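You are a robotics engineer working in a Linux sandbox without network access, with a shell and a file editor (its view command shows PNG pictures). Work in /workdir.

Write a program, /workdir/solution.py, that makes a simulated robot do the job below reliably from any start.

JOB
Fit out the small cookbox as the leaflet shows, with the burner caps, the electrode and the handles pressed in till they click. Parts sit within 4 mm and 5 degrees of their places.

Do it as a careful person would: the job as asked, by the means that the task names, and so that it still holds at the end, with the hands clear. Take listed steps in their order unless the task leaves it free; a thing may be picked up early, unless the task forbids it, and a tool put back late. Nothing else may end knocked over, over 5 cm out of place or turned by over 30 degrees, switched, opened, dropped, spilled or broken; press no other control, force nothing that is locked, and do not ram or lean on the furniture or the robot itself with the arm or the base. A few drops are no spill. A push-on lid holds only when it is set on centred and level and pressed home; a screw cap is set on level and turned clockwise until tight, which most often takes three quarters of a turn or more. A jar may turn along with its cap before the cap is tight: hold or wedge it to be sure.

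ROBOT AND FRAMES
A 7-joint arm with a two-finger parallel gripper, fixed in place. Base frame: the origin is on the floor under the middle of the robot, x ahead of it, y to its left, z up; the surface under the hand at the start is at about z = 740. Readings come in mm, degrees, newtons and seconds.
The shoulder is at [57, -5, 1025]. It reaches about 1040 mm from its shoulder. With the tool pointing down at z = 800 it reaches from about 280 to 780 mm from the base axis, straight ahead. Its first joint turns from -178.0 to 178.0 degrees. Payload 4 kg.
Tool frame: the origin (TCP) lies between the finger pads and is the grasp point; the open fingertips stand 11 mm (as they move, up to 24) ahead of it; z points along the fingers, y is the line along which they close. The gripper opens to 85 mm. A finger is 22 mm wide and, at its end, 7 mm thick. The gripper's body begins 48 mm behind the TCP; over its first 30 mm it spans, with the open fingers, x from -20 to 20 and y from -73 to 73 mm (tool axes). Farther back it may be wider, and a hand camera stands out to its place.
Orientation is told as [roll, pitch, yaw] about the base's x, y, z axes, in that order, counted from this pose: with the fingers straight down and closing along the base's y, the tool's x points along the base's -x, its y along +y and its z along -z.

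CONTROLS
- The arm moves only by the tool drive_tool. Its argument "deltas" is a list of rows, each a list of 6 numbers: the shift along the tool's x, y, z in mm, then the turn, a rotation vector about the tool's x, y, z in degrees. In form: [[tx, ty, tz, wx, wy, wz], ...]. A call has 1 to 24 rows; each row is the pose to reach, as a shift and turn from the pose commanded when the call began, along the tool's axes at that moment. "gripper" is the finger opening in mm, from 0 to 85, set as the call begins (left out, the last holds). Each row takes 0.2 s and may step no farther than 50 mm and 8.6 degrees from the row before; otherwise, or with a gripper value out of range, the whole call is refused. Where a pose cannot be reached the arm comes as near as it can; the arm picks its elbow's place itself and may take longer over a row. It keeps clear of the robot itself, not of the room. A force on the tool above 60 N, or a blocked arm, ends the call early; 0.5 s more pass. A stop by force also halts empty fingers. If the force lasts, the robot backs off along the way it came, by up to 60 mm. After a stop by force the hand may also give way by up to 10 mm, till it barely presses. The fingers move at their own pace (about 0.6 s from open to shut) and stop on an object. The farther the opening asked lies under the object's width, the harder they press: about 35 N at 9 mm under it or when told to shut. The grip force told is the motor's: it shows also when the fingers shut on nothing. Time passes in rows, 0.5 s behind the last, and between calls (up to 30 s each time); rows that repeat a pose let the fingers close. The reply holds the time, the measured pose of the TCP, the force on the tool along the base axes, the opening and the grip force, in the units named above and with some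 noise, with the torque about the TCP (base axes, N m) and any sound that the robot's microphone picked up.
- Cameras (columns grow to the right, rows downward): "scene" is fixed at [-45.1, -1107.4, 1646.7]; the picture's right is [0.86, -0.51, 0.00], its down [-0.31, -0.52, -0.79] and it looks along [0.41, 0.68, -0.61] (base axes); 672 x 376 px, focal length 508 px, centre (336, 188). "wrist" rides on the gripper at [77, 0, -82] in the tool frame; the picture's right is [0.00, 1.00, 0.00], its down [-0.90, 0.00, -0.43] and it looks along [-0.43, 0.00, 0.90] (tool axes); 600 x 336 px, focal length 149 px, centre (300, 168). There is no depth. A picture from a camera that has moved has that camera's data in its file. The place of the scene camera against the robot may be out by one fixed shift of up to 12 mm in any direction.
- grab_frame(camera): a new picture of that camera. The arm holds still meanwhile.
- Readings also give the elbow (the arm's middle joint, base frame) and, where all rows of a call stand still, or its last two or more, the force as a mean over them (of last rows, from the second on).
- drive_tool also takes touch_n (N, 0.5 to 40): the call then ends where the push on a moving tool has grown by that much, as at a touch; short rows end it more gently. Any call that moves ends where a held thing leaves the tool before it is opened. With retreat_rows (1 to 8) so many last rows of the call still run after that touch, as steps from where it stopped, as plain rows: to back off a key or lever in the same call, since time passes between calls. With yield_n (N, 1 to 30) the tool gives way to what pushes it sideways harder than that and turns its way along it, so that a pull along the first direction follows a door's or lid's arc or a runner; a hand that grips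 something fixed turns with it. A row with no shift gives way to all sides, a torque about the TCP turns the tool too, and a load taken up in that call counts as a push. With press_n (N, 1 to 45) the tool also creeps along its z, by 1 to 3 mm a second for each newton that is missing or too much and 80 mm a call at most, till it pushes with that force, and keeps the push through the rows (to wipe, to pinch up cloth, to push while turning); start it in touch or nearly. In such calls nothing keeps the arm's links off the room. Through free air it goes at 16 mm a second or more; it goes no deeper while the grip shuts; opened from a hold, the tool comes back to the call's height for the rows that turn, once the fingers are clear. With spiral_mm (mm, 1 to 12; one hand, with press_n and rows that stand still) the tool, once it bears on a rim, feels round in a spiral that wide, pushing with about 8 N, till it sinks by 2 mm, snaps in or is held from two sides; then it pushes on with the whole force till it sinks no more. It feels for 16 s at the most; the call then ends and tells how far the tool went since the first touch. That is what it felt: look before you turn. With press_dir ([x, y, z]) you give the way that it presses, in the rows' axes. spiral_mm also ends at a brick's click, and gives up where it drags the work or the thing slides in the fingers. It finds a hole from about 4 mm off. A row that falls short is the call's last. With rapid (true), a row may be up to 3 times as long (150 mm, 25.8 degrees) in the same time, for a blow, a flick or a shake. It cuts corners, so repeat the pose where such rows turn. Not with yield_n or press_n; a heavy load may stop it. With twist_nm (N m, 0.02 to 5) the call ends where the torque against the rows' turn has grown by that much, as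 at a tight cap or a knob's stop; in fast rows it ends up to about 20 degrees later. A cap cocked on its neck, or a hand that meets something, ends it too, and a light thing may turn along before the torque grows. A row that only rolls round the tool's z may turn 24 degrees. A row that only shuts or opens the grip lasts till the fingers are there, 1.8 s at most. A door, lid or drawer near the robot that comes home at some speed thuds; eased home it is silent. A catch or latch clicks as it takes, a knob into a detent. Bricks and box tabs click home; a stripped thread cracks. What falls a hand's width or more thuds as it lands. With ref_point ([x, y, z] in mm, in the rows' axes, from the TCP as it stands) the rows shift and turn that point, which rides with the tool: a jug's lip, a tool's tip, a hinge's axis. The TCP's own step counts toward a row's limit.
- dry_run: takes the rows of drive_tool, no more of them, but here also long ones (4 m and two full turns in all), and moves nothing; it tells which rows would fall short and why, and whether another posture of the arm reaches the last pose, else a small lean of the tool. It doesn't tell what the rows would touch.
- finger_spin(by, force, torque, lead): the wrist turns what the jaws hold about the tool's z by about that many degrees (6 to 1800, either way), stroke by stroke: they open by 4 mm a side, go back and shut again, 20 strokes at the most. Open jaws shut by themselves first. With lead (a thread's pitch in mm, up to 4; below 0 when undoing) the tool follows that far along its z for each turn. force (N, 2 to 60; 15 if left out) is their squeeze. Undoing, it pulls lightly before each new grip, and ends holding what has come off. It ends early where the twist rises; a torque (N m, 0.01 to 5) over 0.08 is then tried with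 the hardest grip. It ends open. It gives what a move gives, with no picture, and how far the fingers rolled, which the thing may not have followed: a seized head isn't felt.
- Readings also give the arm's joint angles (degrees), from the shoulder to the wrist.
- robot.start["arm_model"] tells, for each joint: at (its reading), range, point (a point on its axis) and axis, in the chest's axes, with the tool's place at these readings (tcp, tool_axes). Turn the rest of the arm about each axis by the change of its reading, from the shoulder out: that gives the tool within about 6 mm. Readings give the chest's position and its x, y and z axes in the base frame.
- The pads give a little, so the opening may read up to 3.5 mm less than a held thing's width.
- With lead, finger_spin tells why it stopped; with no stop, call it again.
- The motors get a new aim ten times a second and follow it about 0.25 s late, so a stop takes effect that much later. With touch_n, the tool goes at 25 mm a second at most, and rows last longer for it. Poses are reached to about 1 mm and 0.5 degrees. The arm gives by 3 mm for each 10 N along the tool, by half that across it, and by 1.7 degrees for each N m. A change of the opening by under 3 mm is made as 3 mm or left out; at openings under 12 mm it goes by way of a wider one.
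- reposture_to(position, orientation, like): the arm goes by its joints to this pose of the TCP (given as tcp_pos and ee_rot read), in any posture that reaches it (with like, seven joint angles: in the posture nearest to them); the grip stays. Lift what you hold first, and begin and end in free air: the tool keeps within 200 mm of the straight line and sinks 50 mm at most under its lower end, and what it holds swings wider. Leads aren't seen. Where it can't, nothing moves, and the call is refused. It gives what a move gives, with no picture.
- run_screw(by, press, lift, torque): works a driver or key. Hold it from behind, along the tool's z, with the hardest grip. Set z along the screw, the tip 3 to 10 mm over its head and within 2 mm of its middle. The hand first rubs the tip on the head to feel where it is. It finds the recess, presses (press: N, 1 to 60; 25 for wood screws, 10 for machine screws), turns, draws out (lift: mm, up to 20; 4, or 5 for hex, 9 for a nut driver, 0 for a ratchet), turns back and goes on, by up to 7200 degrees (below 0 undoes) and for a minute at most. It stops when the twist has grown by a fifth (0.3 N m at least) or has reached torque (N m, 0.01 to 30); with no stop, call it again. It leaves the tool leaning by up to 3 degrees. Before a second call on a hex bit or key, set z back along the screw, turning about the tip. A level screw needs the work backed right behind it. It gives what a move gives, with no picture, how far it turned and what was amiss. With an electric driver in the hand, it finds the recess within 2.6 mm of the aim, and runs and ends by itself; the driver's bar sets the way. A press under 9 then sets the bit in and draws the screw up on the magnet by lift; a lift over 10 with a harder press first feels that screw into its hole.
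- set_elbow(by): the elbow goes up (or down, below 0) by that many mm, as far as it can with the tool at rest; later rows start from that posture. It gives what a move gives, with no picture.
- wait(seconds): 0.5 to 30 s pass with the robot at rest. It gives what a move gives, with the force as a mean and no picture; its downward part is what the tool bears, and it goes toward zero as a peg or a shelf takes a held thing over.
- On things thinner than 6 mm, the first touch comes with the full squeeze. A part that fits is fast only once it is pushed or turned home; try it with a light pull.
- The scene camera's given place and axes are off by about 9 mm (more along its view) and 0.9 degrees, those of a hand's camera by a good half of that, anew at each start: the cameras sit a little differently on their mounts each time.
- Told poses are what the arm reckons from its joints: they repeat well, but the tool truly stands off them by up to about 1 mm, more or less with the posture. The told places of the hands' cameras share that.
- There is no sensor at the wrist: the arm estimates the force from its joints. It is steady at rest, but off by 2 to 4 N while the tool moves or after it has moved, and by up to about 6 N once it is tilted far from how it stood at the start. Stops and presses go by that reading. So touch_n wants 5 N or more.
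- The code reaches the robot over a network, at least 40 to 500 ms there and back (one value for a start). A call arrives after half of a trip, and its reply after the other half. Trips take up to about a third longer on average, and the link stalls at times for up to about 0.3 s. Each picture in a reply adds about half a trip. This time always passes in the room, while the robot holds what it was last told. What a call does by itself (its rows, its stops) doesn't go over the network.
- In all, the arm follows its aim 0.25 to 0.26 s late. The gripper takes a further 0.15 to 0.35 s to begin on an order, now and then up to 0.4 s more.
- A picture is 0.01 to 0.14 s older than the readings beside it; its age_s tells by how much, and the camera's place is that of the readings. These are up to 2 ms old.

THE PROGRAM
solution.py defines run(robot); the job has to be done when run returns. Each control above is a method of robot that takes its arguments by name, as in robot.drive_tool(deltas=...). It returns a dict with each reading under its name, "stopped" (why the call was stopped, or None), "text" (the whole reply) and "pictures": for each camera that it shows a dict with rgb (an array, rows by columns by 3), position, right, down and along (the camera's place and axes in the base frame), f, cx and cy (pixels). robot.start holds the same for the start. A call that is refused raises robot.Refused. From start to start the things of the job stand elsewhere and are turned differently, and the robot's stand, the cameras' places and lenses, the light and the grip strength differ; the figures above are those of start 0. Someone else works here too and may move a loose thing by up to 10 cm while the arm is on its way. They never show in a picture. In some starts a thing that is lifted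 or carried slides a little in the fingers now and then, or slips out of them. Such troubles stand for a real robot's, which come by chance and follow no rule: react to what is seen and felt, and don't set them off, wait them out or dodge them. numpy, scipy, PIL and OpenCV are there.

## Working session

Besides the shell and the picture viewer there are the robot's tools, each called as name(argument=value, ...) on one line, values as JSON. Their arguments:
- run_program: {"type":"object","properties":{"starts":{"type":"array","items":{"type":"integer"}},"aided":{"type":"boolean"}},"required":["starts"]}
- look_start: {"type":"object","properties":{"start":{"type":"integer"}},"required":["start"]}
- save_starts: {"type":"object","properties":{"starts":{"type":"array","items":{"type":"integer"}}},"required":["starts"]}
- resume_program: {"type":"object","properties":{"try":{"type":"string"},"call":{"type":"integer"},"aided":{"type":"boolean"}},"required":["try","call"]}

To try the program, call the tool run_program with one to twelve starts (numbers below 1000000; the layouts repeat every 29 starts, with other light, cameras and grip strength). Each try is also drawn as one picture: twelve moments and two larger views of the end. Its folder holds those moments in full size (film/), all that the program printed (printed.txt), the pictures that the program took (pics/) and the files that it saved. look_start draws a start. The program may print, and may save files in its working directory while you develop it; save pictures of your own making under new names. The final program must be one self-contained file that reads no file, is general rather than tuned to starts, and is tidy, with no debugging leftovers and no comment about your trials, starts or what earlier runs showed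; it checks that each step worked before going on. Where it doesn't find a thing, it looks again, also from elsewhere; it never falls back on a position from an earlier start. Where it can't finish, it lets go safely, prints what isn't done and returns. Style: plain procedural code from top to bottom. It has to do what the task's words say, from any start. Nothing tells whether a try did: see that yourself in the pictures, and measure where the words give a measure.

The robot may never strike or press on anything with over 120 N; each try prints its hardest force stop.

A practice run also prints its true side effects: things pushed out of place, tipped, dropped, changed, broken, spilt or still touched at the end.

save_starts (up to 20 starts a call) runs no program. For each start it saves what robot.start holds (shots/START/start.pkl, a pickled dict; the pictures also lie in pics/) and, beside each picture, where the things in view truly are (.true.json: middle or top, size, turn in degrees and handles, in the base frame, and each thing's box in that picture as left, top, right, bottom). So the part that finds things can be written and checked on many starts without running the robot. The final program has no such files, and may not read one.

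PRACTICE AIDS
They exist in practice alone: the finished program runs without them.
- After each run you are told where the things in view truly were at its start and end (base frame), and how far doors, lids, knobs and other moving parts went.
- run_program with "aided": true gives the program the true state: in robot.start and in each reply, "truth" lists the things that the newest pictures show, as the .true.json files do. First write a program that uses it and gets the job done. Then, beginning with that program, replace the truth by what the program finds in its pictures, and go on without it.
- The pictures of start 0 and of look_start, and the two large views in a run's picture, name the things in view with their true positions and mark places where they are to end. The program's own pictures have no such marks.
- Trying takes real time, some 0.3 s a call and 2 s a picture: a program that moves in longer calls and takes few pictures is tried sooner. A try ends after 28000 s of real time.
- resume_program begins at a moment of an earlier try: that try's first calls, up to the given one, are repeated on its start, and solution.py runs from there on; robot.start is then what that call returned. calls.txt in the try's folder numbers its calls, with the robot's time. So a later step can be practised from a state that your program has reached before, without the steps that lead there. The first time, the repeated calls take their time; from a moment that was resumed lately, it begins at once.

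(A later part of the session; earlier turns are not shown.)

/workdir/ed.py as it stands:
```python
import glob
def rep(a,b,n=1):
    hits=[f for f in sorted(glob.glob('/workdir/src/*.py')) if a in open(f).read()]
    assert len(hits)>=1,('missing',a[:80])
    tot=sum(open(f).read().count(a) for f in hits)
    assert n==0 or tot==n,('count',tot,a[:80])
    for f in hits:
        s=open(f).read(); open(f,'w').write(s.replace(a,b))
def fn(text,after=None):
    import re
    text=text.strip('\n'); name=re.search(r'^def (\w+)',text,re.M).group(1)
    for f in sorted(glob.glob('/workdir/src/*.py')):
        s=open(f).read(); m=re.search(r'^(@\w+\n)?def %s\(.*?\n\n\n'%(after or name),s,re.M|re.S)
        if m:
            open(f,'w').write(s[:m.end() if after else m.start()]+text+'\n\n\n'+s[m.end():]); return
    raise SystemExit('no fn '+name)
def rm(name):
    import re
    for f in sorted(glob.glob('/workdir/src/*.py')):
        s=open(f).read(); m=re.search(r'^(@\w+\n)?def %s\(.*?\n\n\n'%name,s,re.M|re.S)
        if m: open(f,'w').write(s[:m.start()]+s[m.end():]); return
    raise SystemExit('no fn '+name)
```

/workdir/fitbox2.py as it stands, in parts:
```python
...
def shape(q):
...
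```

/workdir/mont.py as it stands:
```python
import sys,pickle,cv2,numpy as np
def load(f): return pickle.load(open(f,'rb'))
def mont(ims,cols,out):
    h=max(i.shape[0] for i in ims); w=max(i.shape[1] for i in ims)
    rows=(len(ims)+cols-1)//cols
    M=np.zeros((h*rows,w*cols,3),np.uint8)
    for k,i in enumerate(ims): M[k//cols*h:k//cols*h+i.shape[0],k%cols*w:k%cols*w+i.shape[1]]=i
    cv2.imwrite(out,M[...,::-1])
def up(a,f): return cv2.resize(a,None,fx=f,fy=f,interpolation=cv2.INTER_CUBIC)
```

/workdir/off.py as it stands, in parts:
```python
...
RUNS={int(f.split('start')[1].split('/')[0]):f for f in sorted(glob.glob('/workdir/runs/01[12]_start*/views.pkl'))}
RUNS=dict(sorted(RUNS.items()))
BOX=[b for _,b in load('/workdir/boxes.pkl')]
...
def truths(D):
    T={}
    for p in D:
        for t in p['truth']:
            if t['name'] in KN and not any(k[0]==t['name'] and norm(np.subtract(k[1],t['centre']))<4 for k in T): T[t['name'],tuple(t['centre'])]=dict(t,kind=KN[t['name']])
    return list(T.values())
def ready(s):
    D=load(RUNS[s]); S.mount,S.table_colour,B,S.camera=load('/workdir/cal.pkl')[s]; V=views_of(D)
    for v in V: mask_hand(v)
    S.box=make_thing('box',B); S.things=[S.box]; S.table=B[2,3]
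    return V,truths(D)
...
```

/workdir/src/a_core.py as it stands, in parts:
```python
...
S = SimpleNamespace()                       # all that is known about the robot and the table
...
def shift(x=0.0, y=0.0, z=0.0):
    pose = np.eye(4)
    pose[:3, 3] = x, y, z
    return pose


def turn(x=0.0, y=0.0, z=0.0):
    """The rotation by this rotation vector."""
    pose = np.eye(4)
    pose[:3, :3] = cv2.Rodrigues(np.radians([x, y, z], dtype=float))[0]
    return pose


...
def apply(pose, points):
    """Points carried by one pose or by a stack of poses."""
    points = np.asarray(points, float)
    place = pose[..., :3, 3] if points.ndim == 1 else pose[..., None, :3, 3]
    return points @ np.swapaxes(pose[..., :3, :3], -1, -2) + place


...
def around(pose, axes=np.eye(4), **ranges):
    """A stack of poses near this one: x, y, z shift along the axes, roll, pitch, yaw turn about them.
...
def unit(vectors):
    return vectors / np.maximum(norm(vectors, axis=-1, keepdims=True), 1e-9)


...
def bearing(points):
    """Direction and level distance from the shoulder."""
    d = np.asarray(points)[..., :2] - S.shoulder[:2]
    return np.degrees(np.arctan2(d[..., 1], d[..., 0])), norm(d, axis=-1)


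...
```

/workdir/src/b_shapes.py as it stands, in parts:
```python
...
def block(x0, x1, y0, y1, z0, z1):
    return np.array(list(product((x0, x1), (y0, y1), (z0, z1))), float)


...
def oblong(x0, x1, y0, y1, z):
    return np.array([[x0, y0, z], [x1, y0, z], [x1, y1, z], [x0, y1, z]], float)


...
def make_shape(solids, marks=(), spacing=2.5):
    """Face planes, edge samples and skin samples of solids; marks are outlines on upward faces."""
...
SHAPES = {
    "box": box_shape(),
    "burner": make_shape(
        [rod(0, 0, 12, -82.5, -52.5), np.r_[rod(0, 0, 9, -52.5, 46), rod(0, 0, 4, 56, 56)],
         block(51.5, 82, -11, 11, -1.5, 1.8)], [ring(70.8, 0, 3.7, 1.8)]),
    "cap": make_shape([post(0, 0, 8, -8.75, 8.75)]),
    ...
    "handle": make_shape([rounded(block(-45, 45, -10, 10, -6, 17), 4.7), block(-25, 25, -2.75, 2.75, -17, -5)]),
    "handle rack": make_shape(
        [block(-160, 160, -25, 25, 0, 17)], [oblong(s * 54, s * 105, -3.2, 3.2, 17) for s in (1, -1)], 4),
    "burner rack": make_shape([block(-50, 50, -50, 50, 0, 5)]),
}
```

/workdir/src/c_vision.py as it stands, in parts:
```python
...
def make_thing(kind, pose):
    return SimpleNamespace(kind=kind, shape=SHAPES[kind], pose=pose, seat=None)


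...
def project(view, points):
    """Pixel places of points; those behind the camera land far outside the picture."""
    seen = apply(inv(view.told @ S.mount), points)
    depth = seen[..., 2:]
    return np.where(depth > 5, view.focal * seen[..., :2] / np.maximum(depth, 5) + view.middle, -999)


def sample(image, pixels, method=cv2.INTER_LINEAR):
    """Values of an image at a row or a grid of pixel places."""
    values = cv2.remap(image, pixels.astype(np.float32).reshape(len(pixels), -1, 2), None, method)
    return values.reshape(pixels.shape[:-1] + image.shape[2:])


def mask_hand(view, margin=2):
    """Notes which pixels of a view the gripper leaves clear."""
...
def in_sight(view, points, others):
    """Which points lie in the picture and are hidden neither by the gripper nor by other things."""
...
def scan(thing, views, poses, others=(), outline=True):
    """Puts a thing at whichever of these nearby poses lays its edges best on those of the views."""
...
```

```bash
cd /workdir && python - <<'E'
from off import *
ims=[]
for s in (0,1,3,4,5,7,8,13,17,19,22,25):
    V,T=ready(s); S.mount=np.eye(4)
    X,Y=np.meshgrid(np.arange(1000,-100,-4.),np.arange(950,-950,-4.),indexing='ij'); W=np.stack([X,Y,X*0+830],-1)
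    a=0;ww=0
    for v in V[:3]:
        mask_hand(v,10)
        u=project(v,W); d=unit((v.told@S.mount)[:3,3]-W); w=sample(v.clear,u,cv2.INTER_NEAREST)*d[...,2]**2
        a=a+sample(v.rgb,u)*w[...,None]; ww=ww+w[...,None]
    ims.append(np.clip(a/(ww+1e-9)*1.2,0,255).astype(np.uint8))
    print(s,V[0].tool[:3,3],S.box.pose[:3,3],S.table_colour, np.array(bearing(V[0].tool[:3,3])),np.array(bearing(S.box.pose[:3,3])))
mont(ims,4,'v/a.png')
for s in range(29):
    d=load(f'shots/{s}/start.pkl'); print(s,np.array(bearing(d['tcp_pos'])),d['tcp_pos'][2],np.array(d['ee_rot']),np.array(bearing(BOX[s][:3,3])),d['joint angles'][6],d['chest position'])
E
```

```text
0 [ 450.3   94.  1051.7] [619.12 -59.39 739.83] [174.98 152.6  120.07] [ 13.54 401.46] [ -6.06 562.27]
1 [ 412.8  202.3 1097.7] [479.83 325.22 739.51] [126.35 113.14  91.37] [ 29.83 406.69] [ 37.76 531.06]
3 [ 356.4  349.2 1036.7] [668.91 -59.41 739.89] [178.84 154.29 124.67] [ 49.68 458.03] [ -5.57 611.81]
4 [ 323.1  327.3 1055.8] [519.11 141.2  740.2 ] [144.84 120.01  93.62] [ 51.21 419.94] [ 17.1  480.34]
5 [ 441.1  130.7 1099. ] [719.23 -58.77 739.51] [152.53 126.07 101.29] [ 18.93 402.89] [ -5.09 661.84]
7 [ 434.9 -148.2 1057.2] [668.63  39.86 739.48] [147.19 129.66 110.46] [-21.57 403.13] [  3.75 609.94]
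8 [ 367.6  266.4 1039.4] [ 619.06 -108.84  739.78] [140.95 120.38  99.2 ] [ 40.89 406.92] [-11.02 569.55]
13 [ 241.4 -391.5 1017.1] [ 396.32 -479.6   740.18] [133.38 120.71 104.56] [-65.14 431.48] [-54.96 585.77]
17 [ 495.7   47.7 1056. ] [ 395.92 -479.7   739.62] [150.38 136.81 112.3 ] [  6.25 438.3 ] [-55.   585.62]
19 [ 538.8   73.4 1013.7] [408.   396.84 739.79] [193.48 160.39 127.11] [  8.72 484.39] [ 48.75 527.81]
22 [ 475.4 -263.5 1051.5] [569.14  40.48 739.72] [161.84 138.35 108.86] [-32.39 491.92] [  4.55 510.74]
25 [ 223.8  358.7 1019.2] [618.77  90.72 740.  ] [106.59  92.26  76.87] [ 65.46 394.33] [  9.22 566.09]
0 [ 13.54 401.46] 1051.7 [-0.1  0.   0. ] [ -6.03 562.1 ] 143.8 [0.0, 0.2, 1024.9]
1 [ 29.83 406.69] 1097.7 [0. 0. 0.] [ 37.8  530.27] 142.3 [0.0, 0.0, 1024.6]
2 [ 59.39 426.9 ] 1039.4 [ 0.1 -0.1  0.1] [ 17.08 480.17] 120.1 [0.1, -0.1, 1024.7]
3 [ 49.68 458.03] 1036.7 [0. 0. 0.] [ -5.53 611.85] 130.9 [-0.2, 0.0, 1024.7]
4 [ 51.21 419.94] 1055.8 [0. 0. 0.] [ 17.08 480.17] 129.0 [-0.1, 0.2, 1024.7]
5 [ 18.93 402.89] 1099.0 [0. 0. 0.] [ -5.12 661.64] 138.5 [0.1, -0.1, 1024.8]
6 [ 36.25 410.44] 1103.2 [ 0.1  0.  -0.1] [ -6.03 562.1 ] 139.7 [-0.0, -0.0, 1024.9]
7 [-21.57 403.13] 1057.2 [ 0.   0.  -0.1] [  3.85 610.38] -146.9 [-0.0, -0.1, 1024.8]
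8 [ 40.89 406.92] 1039.4 [0. 0. 0.] [-11.03 569.53] 136.0 [0.1, 0.0, 1024.8]
9 [ 12.39 412.  ] 1021.8 [ 0.1 -0.1  0. ] [  4.19 560.5 ] 148.2 [0.1, 0.1, 1024.8]
10 [-38.72 495.54] 1058.6 [0. 0. 0.] [ -1.01 509.08] -132.4 [0.0, 0.0, 1024.8]
11 [-15.14 401.54] 1102.3 [0. 0. 0.] [ -5.53 611.85] -160.9 [-0.0, -0.2, 1024.9]
12 [ 32.51 471.26] 1106.5 [0. 0. 0.] [-11.03 569.53] 142.3 [-0.0, -0.0, 1024.9]
13 [-65.14 431.48] 1017.1 [0. 0. 0.] [-54.95 585.1 ] -113.9 [0.2, -0.1, 1024.8]
14 [ 48.93 418.25] 1024.9 [0. 0. 0.] [  5.1  460.83] 131.1 [-0.1, 0.1, 1024.8]
15 [  2.64 444.37] 1063.5 [-0.1 -0.1  0.2] [ 37.8  530.27] 153.4 [-0.1, -0.2, 1024.8]
16 [-17.19 402.05] 1069.0 [0.  0.1 0. ] [ -5.53 611.85] -157.9 [0.1, 0.1, 1024.8]
17 [  6.25 438.3 ] 1056.0 [0. 0. 0.] [-54.95 585.1 ] 149.5 [-0.1, 0.0, 1024.9]
18 [-37.77 494.24] 1061.4 [0.  0.2 0.1] [-40.16 578.35] -133.4 [0.0, -0.2, 1024.7]
19 [  8.72 484.39] 1013.7 [0.1 0.  0. ] [ 48.61 527.84] 148.0 [-0.2, 0.2, 1024.8]
20 [-15.59 473.72] 1039.7 [ 0.  -0.1  0. ] [ -0.92 559.07] -148.2 [0.0, 0.2, 1024.8]
21 [ 38.7  495.49] 1032.8 [0. 0. 0.] [ -0.85 609.07] 139.2 [0.2, -0.1, 1024.8]
22 [-32.39 491.92] 1051.5 [0. 0. 0.] [  4.61 510.65] -135.6 [-0.1, 0.1, 1024.7]
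23 [ 35.84 409.55] 1119.9 [0. 0. 0.] [  4.61 510.65] 142.3 [0.1, 0.0, 1024.8]
24 [ 48.16 445.09] 1033.8 [0. 0. 0.] [ 33.55 587.98] 131.2 [0.0, 0.1, 1024.7]
25 [ 65.46 394.33] 1019.2 [ 0.  -0.1 -0.1] [  9.25 566.36] 114.4 [0.1, -0.0, 1024.8]
26 [-45.95 416.54] 1070.2 [0.  0.  0.1] [ -5.53 611.85] -133.6 [-0.1, 0.1, 1024.7]
27 [ -0.39 400.11] 1071.2 [ 0.  -0.1  0. ] [ 17.08 480.17] 151.9 [-0.0, -0.1, 1024.8]
28 [-33.66 492.93] 1026.1 [-0.1 -0.1  0. ] [ -1.01 509.08] -135.3 [0.2, -0.2, 1024.8]
```

View /workdir/v/a.png

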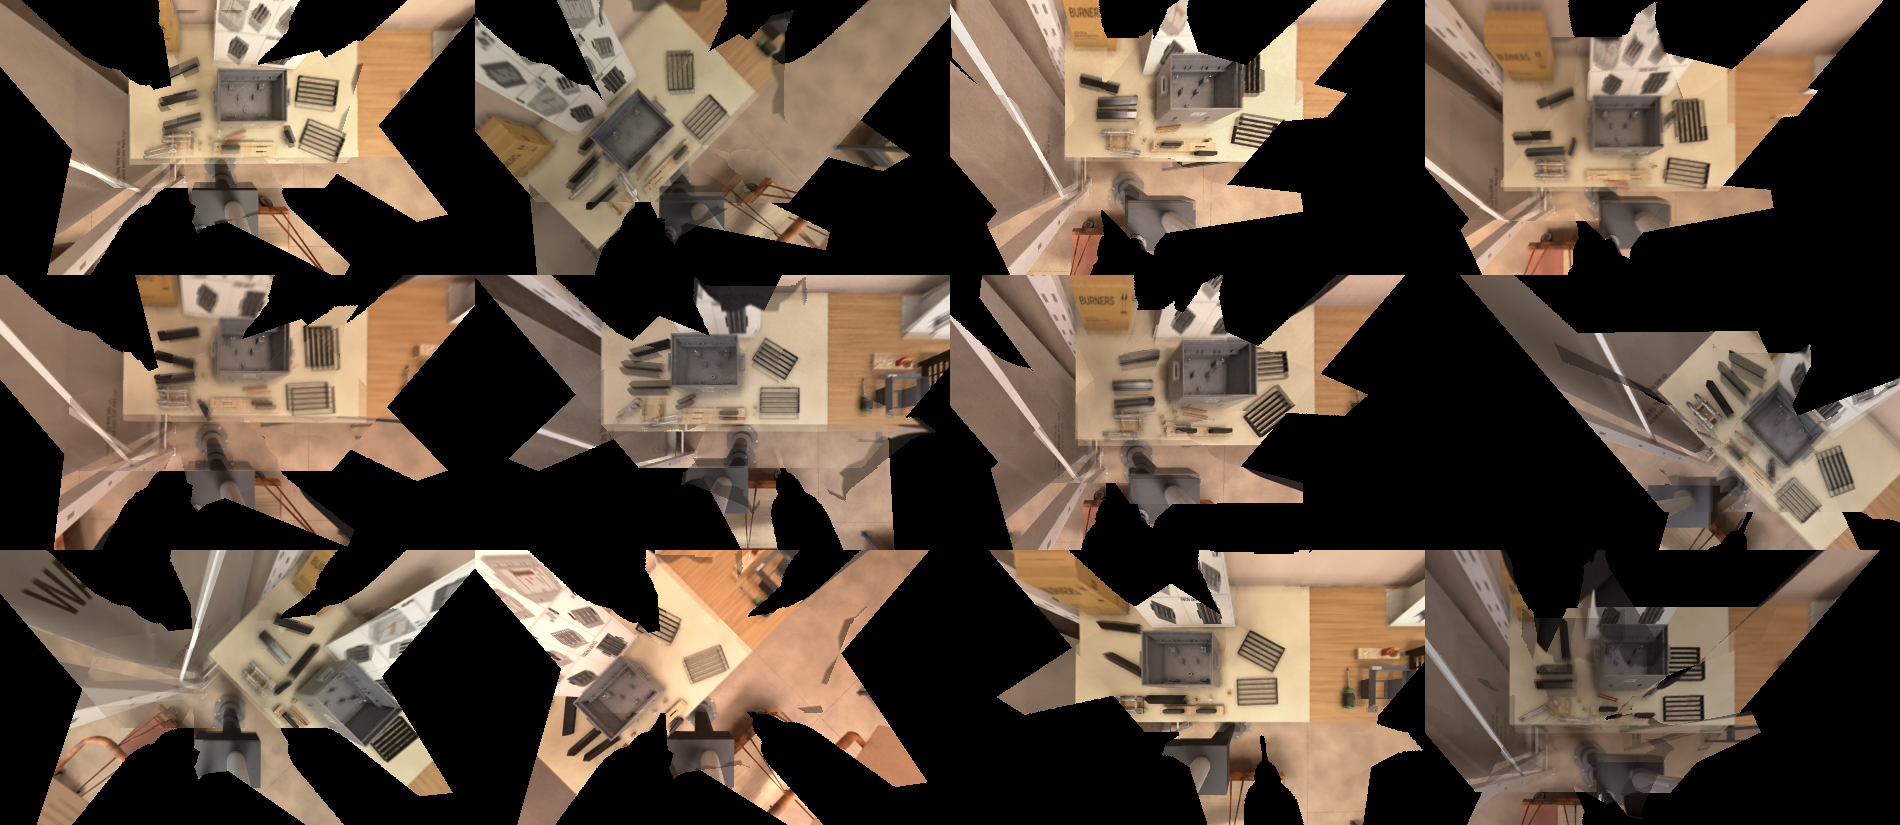

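```bash
cd /workdir && python - <<'E'
from ed import *
rep('''    "handle rack": make_shape(
        [block(-160, 160, -25, 25, 0, 17)], [oblong(s * 54, s * 105, -3.2, 3.2, 17) for s in (1, -1)], 4),
    "burner rack": make_shape([block(-50, 50, -50, 50, 0, 5)]),
''','''    "handle rack": make_shape([block(-158.5, 158.5, -22.5, 22.5, 0, 18)], spacing=4),
    "burner rack": make_shape(
        [block(-63, 63, -44.5, 44.5, 0, 4.5)] + [block(s * 37, s * 47, -44.5, 44.5, 4, 10) for s in (1, -1)]
        + [block(s * 37, s * 47, *y, 4, 19.5) for s in (1, -1) for y in ((-46, -36.5), (-17.5, 17.5), (36.5, 46))]),
''')
E
python - <<'E'
from off import *
ims=[]
for s in (1,4,22):
    V,T=ready(s)
    X,Y=np.meshgrid(np.arange(330,-300,-2.),np.arange(620,-620,-2.),indexing='ij'); W=apply(S.box.pose,np.stack([X,Y,X*0+12],-1))
    a=0;ww=0; t=time.time()
    blk=SimpleNamespace(pose=S.box.pose,shape=make_shape([block(-110,110,-141,141,8,92),block(-36,36,-167,167,67,78)],spacing=50))
    for v in V[3:]:
        u=project(v,W); d=(v.told@S.mount)[:3,3]-W; w=in_sight(v,W.reshape(-1,3)[:30000],[]) if 0 else None
        seen=np.concatenate([in_sight(v,p.reshape(-1,3),[blk]) for p in np.array_split(W,10)]).reshape(X.shape)
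        w=seen*(d[...,2]/(d*d).sum(-1)*200)**4
        a=a+sample(v.rgb,u)*w[...,None]; ww=ww+w[...,None]
    a=a/(ww+1e-9); r=np.log((a+8)/(S.table_colour+8)); print(time.time()-t)
    ims.append(np.clip(a/S.table_colour*170,0,255).astype(np.uint8))
    ims.append(np.repeat(np.clip(128+(r[...,0]-r[...,1])*400,0,255).astype(np.uint8)[...,None],3,2))
    ims.append(np.repeat(np.clip(128+(r[...,2]-r[...,1])*400,0,255).astype(np.uint8)[...,None],3,2))
mont(ims,3,'v/a.png')
print(T[0])
E
```

```text
0.5921602249145508
0.5800509452819824
0.56752610206604
{'name': 'short burner', 'centre': [349.0, 369.0, 759.0], 'size': [24.0, 165.0, 24.0], 'yaw': 180.0, 'tilt': 1, 'foot_top_z': [745.0, 772.0], 'kind': 'burner'}
```

View /workdir/v/a.png

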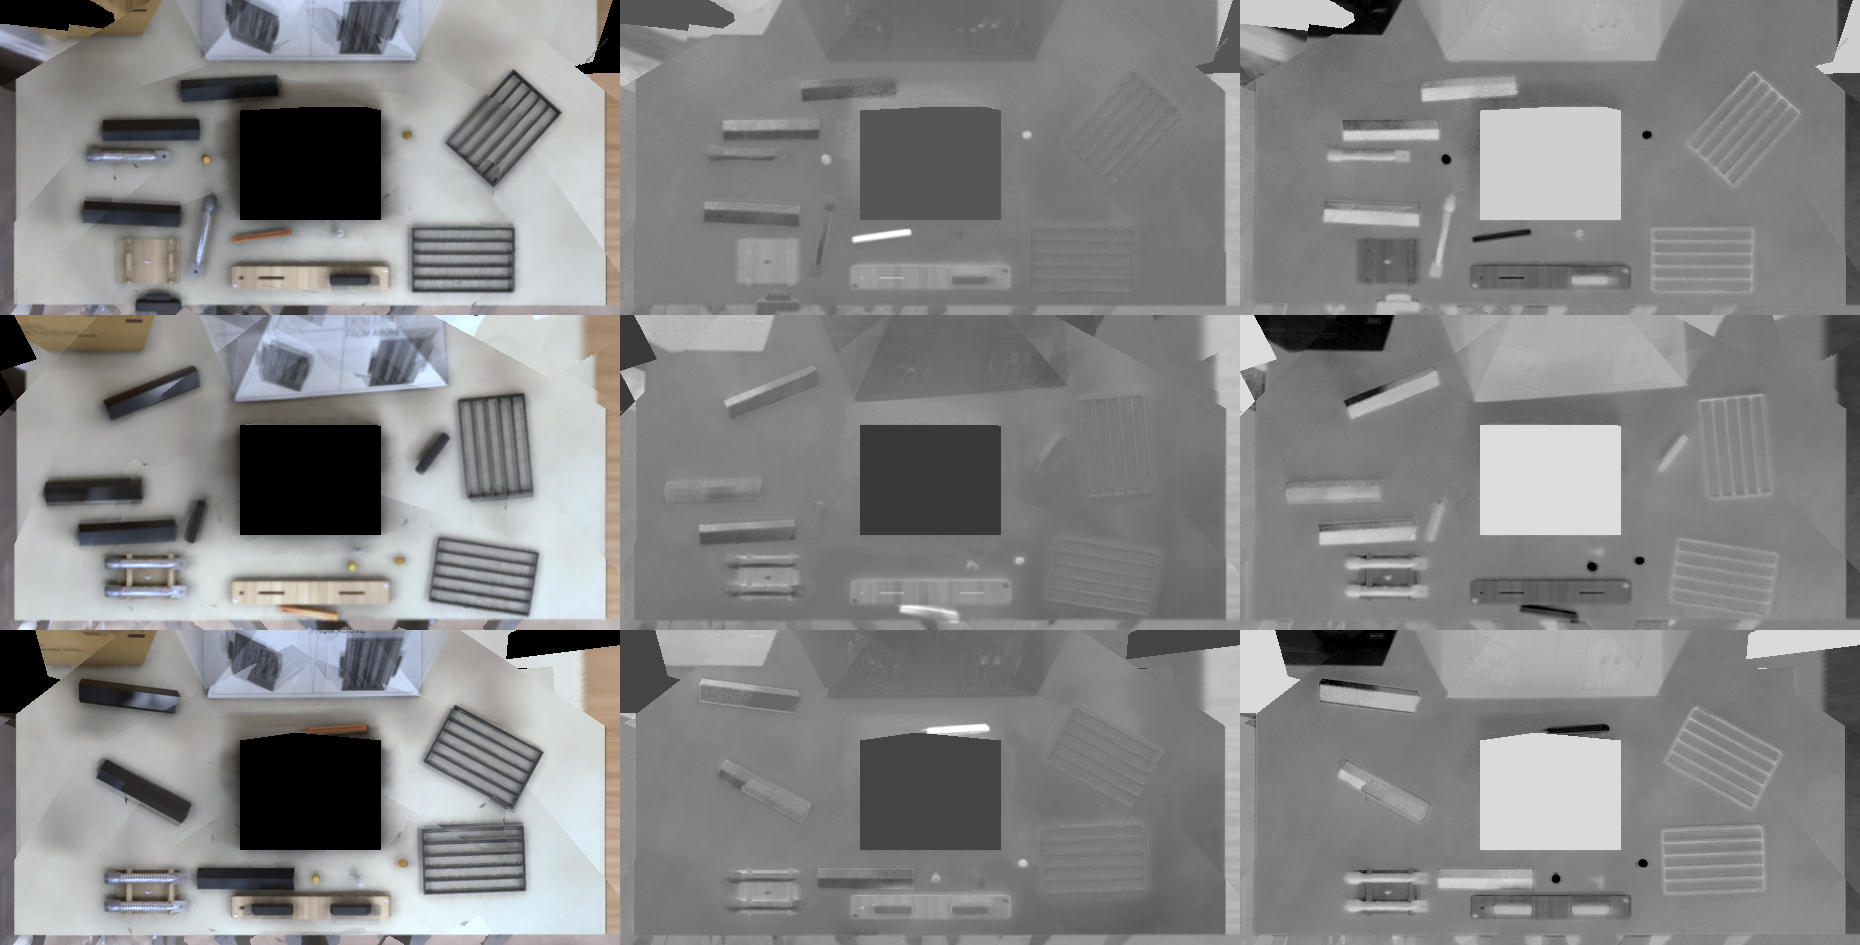

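```bash
cd /workdir && python - <<'E'
from off import *
import json
for s in range(29):
    if s in RUNS: T=truths(load(RUNS[s]))
    else: T=truths([dict(truth=json.load(open(f'shots/{s}/pics/000_{c}.true.json'))['things']) for c in('scene','wrist')])
    print(s,len(T),' '.join('%s:%d/%d'%(t['kind'][:2],t.get('tilt',0),t['centre'][2]-740) for t in sorted(T,key=lambda t:t['kind']) if t.get('tilt',0)>2), '| r',' '.join('%s%d'%(t['kind'][:2],bearing(t['centre'])[1]) for t in T if not 270<bearing(t['centre'])[1]<715))
E
python - <<'E'
import sys; sys.path.insert(0,'/workdir')
from mont import *
ims=[]
for k in (0,4):
    for n in 'ngh':
        p=load(f'/workdir/runs/008_start9/{n}{k}.pkl'); ims.append(up(p['rgb'][60:300,140:460],2))
mont(ims,3,'/workdir/v/a.png')
E
```

```text
0 14 bu:33/14 | r gr755 te783
1 14 ha:90/10 | r gr754
2 14  | r te730 ha194 ha236
3 14 bu:49/11 | r gr843 te780
4 14  | r te722 te784 tu241
5 14 ha:90/10 | r gr849 te830
6 14  | r te739
7 14 bu:3/16 bu:31/12 | r gr722 te752 te816
8 14  | r gr797
9 14  | r te771
10 14 ha:13/20 | r tu255
11 14 ha:90/10 | r gr767 te821
12 13  | r gr780 te743
13 14 ha:90/10 | r gr791 te748
14 14 bu:9/19 | r te748 ha224 ha239
15 14 bu:12/12 ha:6/19 | r gr771 te719 ha266
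16 14  | r gr722 te724 te791
17 14  | r gr805 te766
18 14  | r te844 tu765
19 14 ha:90/10 | r gr760 te762 ha252
20 14 ha:7/20 | r te855 ca739
21 13  | r gr733 te784
22 14  | r te818
23 14 ha:90/10 | r te756
24 14  | r gr769 te750
25 14 bu:13/11 | r te801
26 14 ha:8/19 | r gr813 te720 te875
27 14 bu:11/10 | r te766 ha253
28 14  | r te757 tu238
```

View /workdir/v/a.png

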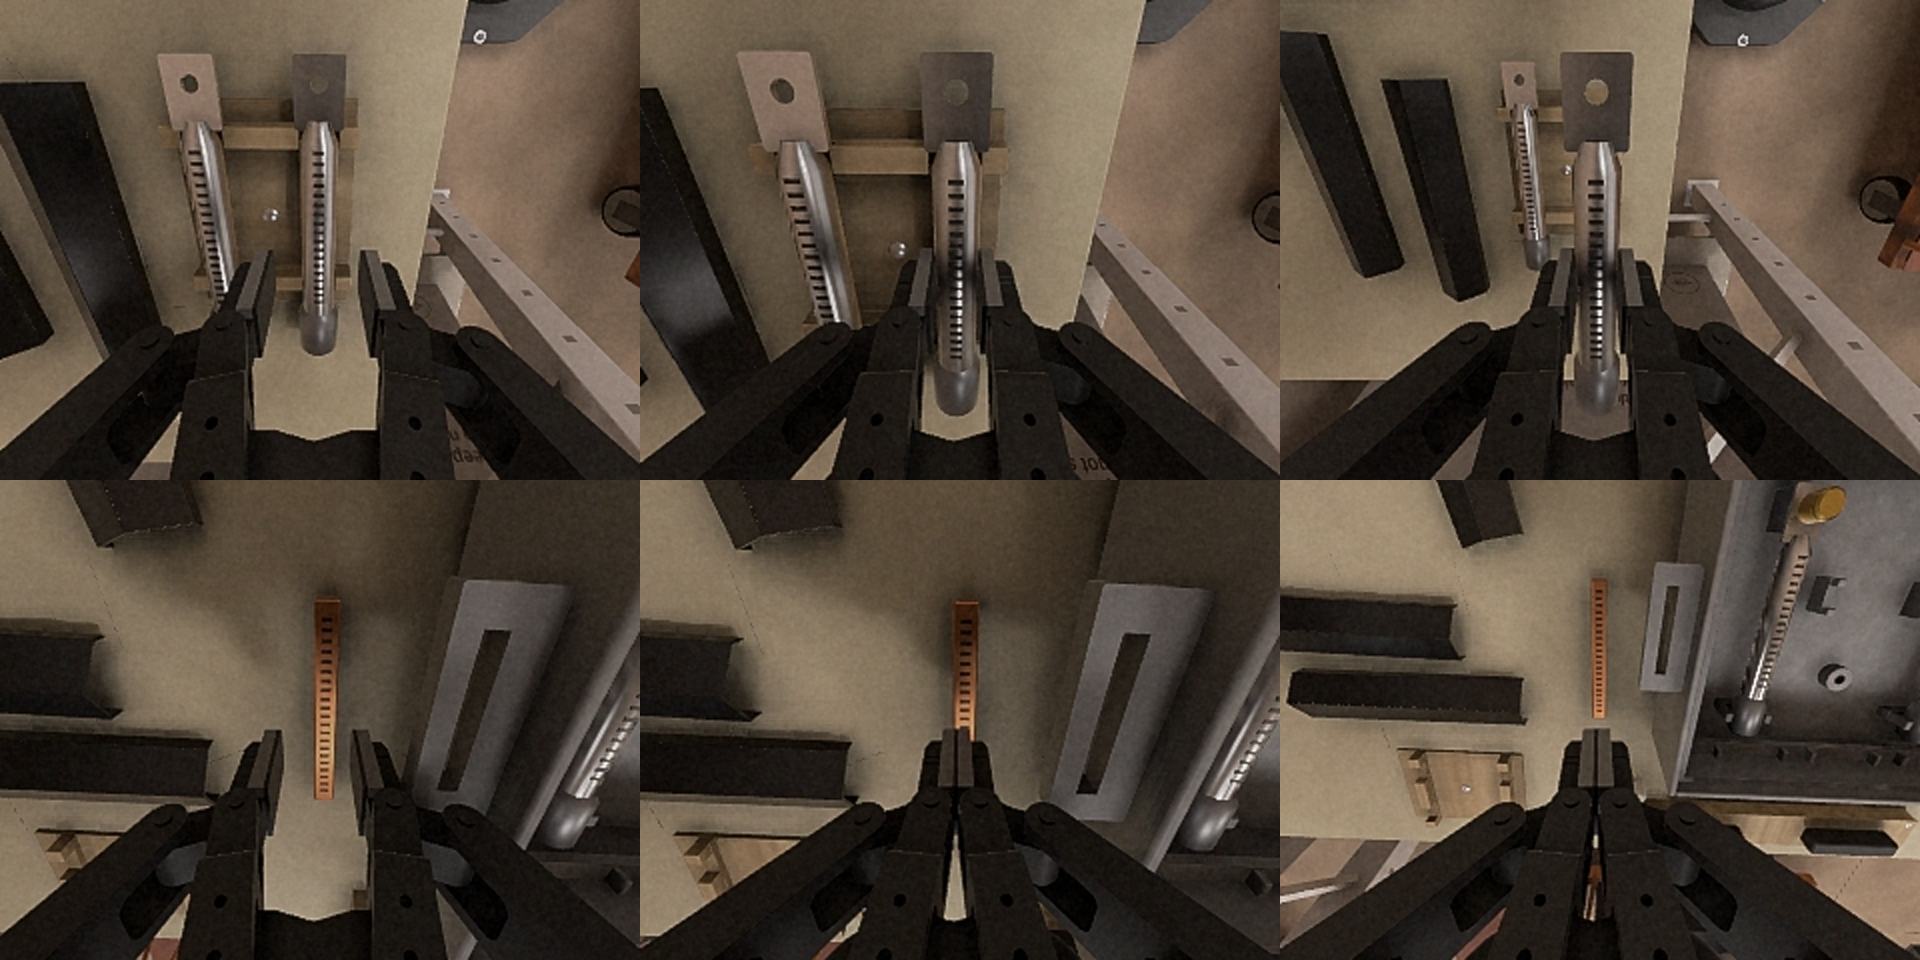

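```bash
cd /workdir && python - <<'E'
from ed import *
rep('''    values = cv2.remap(image, pixels.astype(np.float32).reshape(len(pixels), -1, 2), None, method)
    return values.reshape(pixels.shape[:-1] + image.shape[2:])''','''    count = pixels.size // 2
    values = cv2.remap(image, np.resize(pixels.astype(np.float32), (count // 256 + 1, 256, 2)), None, method)
    return values.reshape(-1, *image.shape[2:])[:count].reshape(pixels.shape[:-1] + image.shape[2:])''')
rep('"""Values of an image at a row or a grid of pixel places."""','"""Values of an image at pixel places."""')
E
cat >> src/b_shapes.py <<'E'
SHELL = make_shape([block(-110, 110, -141, 141, 5, 92), block(-36, 36, -167, 167, 67, 78)], spacing=50)
ON_SIDE = shift(z=10) @ turn(x=90)

# How many there are of each kind, its colour, and the ways in which it comes to rest.
KINDS = {
    "grate": (2, "black", [shift(z=5)]),
    "tent": (3, "black", [shift(z=12.4), shift(z=9) @ turn(x=135)]),
    "handle rack": (1, "wood", [shift()]),
    "burner": (2, "steel", [shift(z=10.5) @ turn(y=1.7)]),
    "burner rack": (1, "wood", [shift()]),
    "handle": (2, "black", [shift(z=17), ON_SIDE, shift(z=17) @ turn(x=180), shift(z=45) @ turn(y=90)]),
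    "tube": (1, "copper", [shift(z=7)]),
    "cap": (2, "brass", [shift(z=8.75), shift(z=-2) @ ON_SIDE]),
    "electrode": (1, "steel", [shift(z=20), shift(z=-3) @ ON_SIDE]),
}


E
cat > src/e_parts.py <<'E'
# ---------------------------------------------------------------- finding things

def tints(rgb):
    """How much colours look like each material, from 0 to 1, judged against the table's colour."""
    red, light, blue = np.moveaxis(np.log((np.maximum(rgb, 0) + 8) / (S.table_colour + 8)), -1, 0)
    red, blue = red - light, blue - light
    shares = {"black": (-light - 0.55) / 0.45, "steel": np.minimum((blue - 0.035) / 0.06, (light + 1.1) / 0.3),
              "copper": (red + 0.3 * np.minimum(blue, 0) - 0.1) / 0.12, "brass": (-blue - red - 0.1) / 0.2,
              "wood": np.minimum((red - blue - 0.07) / 0.07, (0.45 - red + blue) / 0.1),
              "table": np.minimum((0.13 - abs(red - blue)) / 0.05, (light + 0.9) / 0.3)}
    return {name: np.clip(share, 0, 1).astype(np.float32) for name, share in shares.items()}


def overhead(views, points, others=()):
    """Colours of a level grid of points, each from the views that look down on it best, and where they are seen."""
    flat = points.reshape(-1, 3)
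    colours, total = np.zeros(flat.shape), np.zeros(len(flat))
    for view in views:
        ways = (view.told @ S.mount)[:3, 3] - flat
        weights = (200 * ways[:, 2] / (ways * ways).sum(1)) ** 6
        near = np.flatnonzero(weights > total / 20 + 1e-6)
        near = near[in_sight(view, flat[near], others)]
        colours[near] += weights[near, None] * sample(view.rgb, project(view, flat[near]))
        total[near] += weights[near]
    colours = (colours + 1e-9 * S.table_colour) / (total[:, None] + 1e-9)
    return colours.reshape(points.shape), total.reshape(points.shape[:2]) > 0


def grid(x, y, z, step):
    return np.stack(np.meshgrid(np.arange(-x, x, step), np.arange(-y, y, step), z, indexing="ij"), -1)[:, :, 0]


def best_matches(tint, seen, shape, rests, step, count):
    """Where the top view of a shape covers a tint and has none around it: poses about the middle of the map."""
    size = int(shape.radius / step) + 6
    turns = int(np.clip(shape.radius / 4, 6, 24)) * 2
    poses = [turn(z=yaw) @ rest for rest in rests for yaw in np.arange(turns) * 360 / turns]
    best, which = np.zeros(tint.shape, np.float32), np.zeros(tint.shape, int)
    tint = np.where(seen, tint, np.float32(0.2))
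    for k, pose in enumerate(poses):
        inside = np.zeros((2 * size + 1, 2 * size + 1), np.float32)
        inside[tuple((apply(pose, shape.skin)[:, :2] / step + size).round().astype(int).T)] = 1
        inside = cv2.morphologyEx(inside, cv2.MORPH_CLOSE, np.ones((3, 3)))
        rim = cv2.dilate(inside, np.ones((9, 9))) - inside
        score = cv2.filter2D(tint, -1, inside / inside.sum() - rim / rim.sum(), borderType=cv2.BORDER_REPLICATE)
        which[score > best], best = k, np.maximum(score, best)
    found = []
    while len(found) < count and best.max() > 0.15:
        cell = np.unravel_index(best.argmax(), best.shape)
        found.append(shift(*(cell - np.array(best.shape) / 2) * step) @ poses[which[cell]])
        cover = apply(found[-1], shape.corners)[:, :2] / step + np.array(best.shape) / 2
        outline = cv2.convexHull(cover[:, ::-1].round().astype(np.int32))
        cv2.polylines(cv2.fillConvexPoly(best, outline, 0), [outline], True, 0, 5)
    return found


def neighbours(thing):
    """The things that may hide this one; from outside, the box counts as a plain shell."""
    near = [other for other in S.things if other is not thing and "rack" not in other.kind
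            and norm(other.pose[:3, 3] - thing.pose[:3, 3]) < other.shape.radius + thing.shape.radius + 30]
    return near + [S.box if in_box(thing.pose) else SimpleNamespace(shape=SHELL, pose=S.box.pose)]


def in_box(pose):
    return (abs((inv(S.box.pose) @ pose)[:2, 3]) < (105, 136)).all()


def best_views(thing, views, count=4):
    skin = apply(thing.pose, thing.shape.skin[::len(thing.shape.skin) // 60 + 1])
    worth = np.array([(in_sight(view, skin, neighbours(thing)) / norm(skin - view.told[:3, 3], axis=1)).mean()
                      for view in views])
    return [views[k] for k in np.argsort(-worth)[:count] if worth[k] > 1 / 900]


def colour_share(thing, views):
    """How well the colour of its kind fills a thing's outline, and no more than that."""
    colour, others = KINDS[thing.kind][1], neighbours(thing)
    core = np.concatenate([solid.mean(0) + share * (solid - solid.mean(0))
                           for solid in thing.shape.solids for share in (0.2, 0.45, 0.7)])
    core, shares = apply(thing.pose, core), [0]
    for view in views:
        found = tints(sample(view.rgb, project(view, core[in_sight(view, core, others)])))
        shares += list(np.maximum(found[colour], (colour == "black") * 0.7 * found["steel"]))
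    return np.mean(shares)


def settle(thing, views):
    """Fits a roughly placed thing to the views, and returns how well they bear it out."""
    others = neighbours(thing)
    flat = "rack" in thing.kind or thing.kind == "grate"
    lever = min(20, 350 / thing.shape.radius)
    poses = around(shift(z=0 if flat else 6) @ thing.pose, x=(9, 3), y=(9, 3), z=(0 if flat else 6, 6), yaw=(lever, lever / 2))
    scan(thing, views, poses, others)
    support = fit(thing, views, (5, 5, 0.05 if flat else 3, 0.05, 0.05, 5), (3, 2, 1.5), others)
    return support * colour_share(thing, views)


def find_missing(views):
    """Adds to the known things those missing ones that the views show."""
    points = grid(380, 600, 14, 2)
    colours, seen = overhead(views, apply(S.frame, points), [SimpleNamespace(shape=SHELL, pose=S.box.pose)])
    maps = tints(colours)
    for kind, (count, colour, rests) in KINDS.items():
        count -= sum(thing.kind == kind for thing in S.things)
        taken = np.zeros(seen.shape, np.uint8)
        for thing in S.things:
            if "rack" not in thing.kind or "rack" in kind:
                cells = (apply(inv(S.frame) @ thing.pose, thing.shape.corners) - points[0, 0])[:, 1::-1] / 2
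                cv2.fillConvexPoly(taken, cv2.convexHull(cells.round().astype(np.int32)), 1)
        free = seen & (cv2.dilate(taken, np.ones((3, 3))) == 0)
        found = []
        for pose in best_matches(maps[colour], free, SHAPES[kind], rests, 2, count + 3) if count else ():
            thing = make_thing(kind, S.frame @ pose)
            thing.score = settle(thing, best_views(thing, views))
            found.append(thing)
        found.sort(key=lambda thing: -thing.score)
        S.debug[kind] = found
        S.things += [thing for thing in found[:count] if thing.score > 0.15]


E
cat > t2.py <<'E'
from off import *
R={}
def tpose(t):
    return shift(*t['centre'])@turn(z=t['yaw']+{'burner':-90,'tube':0}.get(t['kind'],90))
for s in ([int(a) for a in sys.argv[2:]] or RUNS):
    V,T=ready(s); S.things=[]; S.frame=S.box.pose; S.debug={}; t0=time.time()
    find_missing(V[3:]); out=[]
    for k,f in S.debug.items():
        o=[]
        for th in f:
            c=[t for t in T if t['kind']==k]
            if c:
                t=min(c,key=lambda t:norm(t['centre']-th.pose[:3,3])); e=norm(t['centre']-th.pose[:3,3]); a=np.degrees(np.arccos(np.clip(tpose(t)[:3,0]@th.pose[:3,0],-1,1))); a=a if k=='burner' else min(a,180-a)*(k not in('cap','electrode'))
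            else: e=norm((inv(S.frame)@th.pose)[:2,3]-((-223,0) if k[0]=='h' else (-193.3,326))); a=0
            o.append(('%d'%(100*th.score)+('' if e<2.5 and a<2 else '[%.0f,%.0f]'%(e,a)) if e<25 else 'x%d'%(100*th.score)))
        out.append(k[:2]+('R' if 'rack' in k else '')+' '+','.join(o[:KINDS[k][0]+1]))
    print(s,' | '.join(out),'%.0fs'%(time.time()-t0),flush=True); R[s]=[(t.kind,t.pose) for t in S.things]
pickle.dump(R,open(sys.argv[1],'wb'))
E
export OMP_NUM_THREADS=1 OPENBLAS_NUM_THREADS=1; python t2.py /tmp/a.pkl 0 1 2 3 4 5 6 7 8 9 10 11 > /tmp/a.txt & python t2.py /tmp/b.pkl 13 14 15 17 19 20 22 23 24 25 26 27 > /tmp/b.txt; wait; cat /tmp/a.txt /tmp/b.txt
```

```text
0 gr 48,45,x18 | te 62[3,1],56,42[3,0],x14 | haR x12,x1 | bu 22[13,2],20[8,2],x20 | buR 22,x1 | ha 37[10,0],x15,x10 | tu 68,x18 | ca 66,62,x1 | el 15,x7 8s
1 gr 49,x36,x19 | te 60,48,35[3,0],x15 | haR 20[9,0],x0 | bu 38[1,178],x19,x15 | buR 18,x1 | ha x9,x8,x7 | tu 56,x16 | ca 60,59[3,0] | el 22,x21 7s
2 gr 58,41[24,0],x24 | te 65,63,x46,38[5,1] | haR 53,x7 | bu x23,23[3,2],17[3,2] | buR 15[3,0],x2 | ha 41[6,0],40[6,12],x19 | tu 63,x16 | ca 77,72,x3 | el x33,x11 7s
3 gr 69,56,x22 | te 61,57,42,x10 | haR x1,x1 | bu 25[4,2],25[2,178],x14 | buR x18,x3 | ha x10,x9,x8 | tu 64,x17 | ca 76,64,x0 | el x23,x16 7s
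4 gr 19 | te 70[3,0],52,35[7,0],x22 | haR 31[7,0],x15 | bu 28,x24,21[3,2] | buR 11[3,0],x2 | ha 42[11,0],34[6,0],x6 | tu 20[21,8],x6 | ca 57,48,x2 | el x15,x1 7s
5 gr 49,41 | te 50,47,46,x10 | haR 28[9,0],x0 | bu 32[4,2],19[4,2],x10 | buR 25[5,0],x1 | ha 53[2,17],49,6[24,90] | tu 61,x15 | ca 67[3,0],61,x5 | el x3,x2 8s
6 gr  | te 55,50[3,0],27[12,0],x16 | haR x10,x3 | bu 28[11,2],19[3,2],x17 | buR x1,x0 | ha x61,45[10,0],x9 | tu 53,x20 | ca 63,60,x0 | el x20,x14 7s
7 gr 49,x31,x22 | te 54[3,0],50,45[3,0],x11 | haR 36,x4 | bu 27[3,177],24[7,2],x19 | buR 20,x4 | ha 68,x11,x7 | tu 18[5,1],x7 | ca 68[3,0],67,x3 | el x15,x15 8s
8 gr 57,x11 | te 62,59,37[6,0],x14 | haR x16,x0 | bu 24[9,2],21,x18 | buR x15,x2 | ha x12,x8,x5 | tu 69,x17 | ca 75,75 | el x20,x19 7s
9 gr 58,49,x20 | te 64,63,43[6,0],x32 | haR x21,x2 | bu 30[5,2],17[3,2],x3 | buR x4,x3 | ha 65,x42,x20 | tu 66,x10 | ca 78,72,x7 | el x18,x12 8s
10 gr 59,55,x19 | te 65,60,41[7,0],x40 | haR 44,x1 | bu 33[8,2],26[5,2],x22 | buR x3,x1 | ha 49[12,1],37[8,1],x15 | tu 25,x8 | ca 72,70,x0 | el x7,x3 8s
11 gr 56,x21 | te 51,46,32[6,0],x31 | haR 47,x5 | bu 32[5,2],24[5,2],x22 | buR x3,x1 | ha 55[2,34],55,x9 | tu 73,x31 | ca 68[3,0],67,x2 | el x5,x4 7s
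13 gr 57,37[25,0],x17 | te 58,46,43,x17 | haR 27,x2 | bu 26[4,2],23[4,2],x16 | buR x3,x1 | ha 48[1,13],x8,x7 | tu 63,x25 | ca 69,60 | el x19,x13 7s
14 gr 39,x30 | te 76,55,33[6,0],x33 | haR 31,x16 | bu 29[1,2],x24,x23 | buR 17[3,0],x2 | ha 44[9,2],x8,x7 | tu 56,x14 | ca 63,62,x0 | el x13,x13 7s
15 gr 65,61,x18 | te 65,60,47[3,0],x13 | haR 42,x6 | bu 48[5,178],34[2,178],x20 | buR 17[7,0],x2 | ha 65,31[6,1],x13 | tu 82,x22 | ca 66,51 | el 31,x13 7s
17 gr 58,x3 | te 67,64,34[7,0],x20 | haR x10,x5 | bu 35[5,2],27[5,2],x21 | buR 23[3,0],x2 | ha 64,x9,x7 | tu 67,x16 | ca 67[3,0],67,x0 | el x19,x17 8s
19 gr 52,51,x16 | te 70,59,41[6,0],x12 | haR x17,x15 | bu 29[6,2],20[4,2],x13 | buR x9,x6 | ha 45[10,0],x12,x9 | tu 60,x20 | ca 69,67,x0 | el x7,x6 8s
20 gr 58,46,x12 | te 57,56,40[4,0],x10 | haR 34,x2 | bu 31[3,2],22[3,2],x15 | buR x4,x4 | ha x56,42[9,0],37[7,3] | tu 60,x33 | ca 71,69,x5 | el x5,x4 7s
22 gr 60,53 | te 58[5,0],55,48,x47 | haR x10,x1 | bu 35,30,x20 | buR x1,x1 | ha 42[10,0],x8,x7 | tu 75,x12 | ca 78,71,x4 | el x17,x15 8s
23 gr 45,41 | te 59,53,42[5,0],x34 | haR 37,x0 | bu 34[8,2],21[3,2],x13 | buR 17,x1 | ha 56,x8,x3 | tu 70,x23 | ca 69,58,x0 | el x13,x8 8s
24 gr 55,52,x24 | te 54,48,35[7,0],x10 | haR x5,x1 | bu 36[5,2],27[5,2],x25 | buR 27[5,0],x0 | ha 40[10,0],x10,x9 | tu 67,x20 | ca 71,70,x0 | el 24,x18 8s
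25 gr 46,x32,x20 | te 60,56,37[6,0],x30 | haR x15,x6 | bu 36[1,178],29,x27 | buR 21[3,0],x0 | ha 59,x14,x8 | tu 71,x20 | ca 69,64,x1 | el x18,x12 7s
26 gr 65,56,x20 | te 74,58,33[10,1],x29 | haR x13,x5 | bu 33[2,178],25[5,2],x23 | buR 27[4,0],x2 | ha 61,43,x7 | tu 71,x18 | ca 72,62 | el 27,x6 8s
27 gr 48,x18 | te 58,57[3,0],38[8,0],x20 | haR 17[10,0],x0 | bu x29,x23,22[4,2] | buR 15,x4 | ha x18,x13,x11 | tu 68,x20 | ca 65,38,x0 | el x13,x13 8s
```

```bash
cd /workdir && cat > t3.py <<'E'
from off import *
ims=[]
for s in map(int,sys.argv[1:]):
    V,T=ready(s); S.frame=S.box.pose
    c,seen=overhead(V[3:],apply(S.frame,grid(380,660,14,2)),[SimpleNamespace(shape=SHELL,pose=S.box.pose)]); m=tints(c)
    f=lambda a:np.ascontiguousarray(np.clip(a,0,255).astype(np.uint8)[::-1,::-1])
    ims+=[f(c/S.table_colour*170),f(255*np.stack([m['wood'],m['black'],m['steel']],-1)),f(255*np.stack([m['copper'],m['brass'],m['table']],-1))]
mont(ims,3,'v/a.png')
E
python t3.py 0 6 11 19
```

```text
(no output)
```

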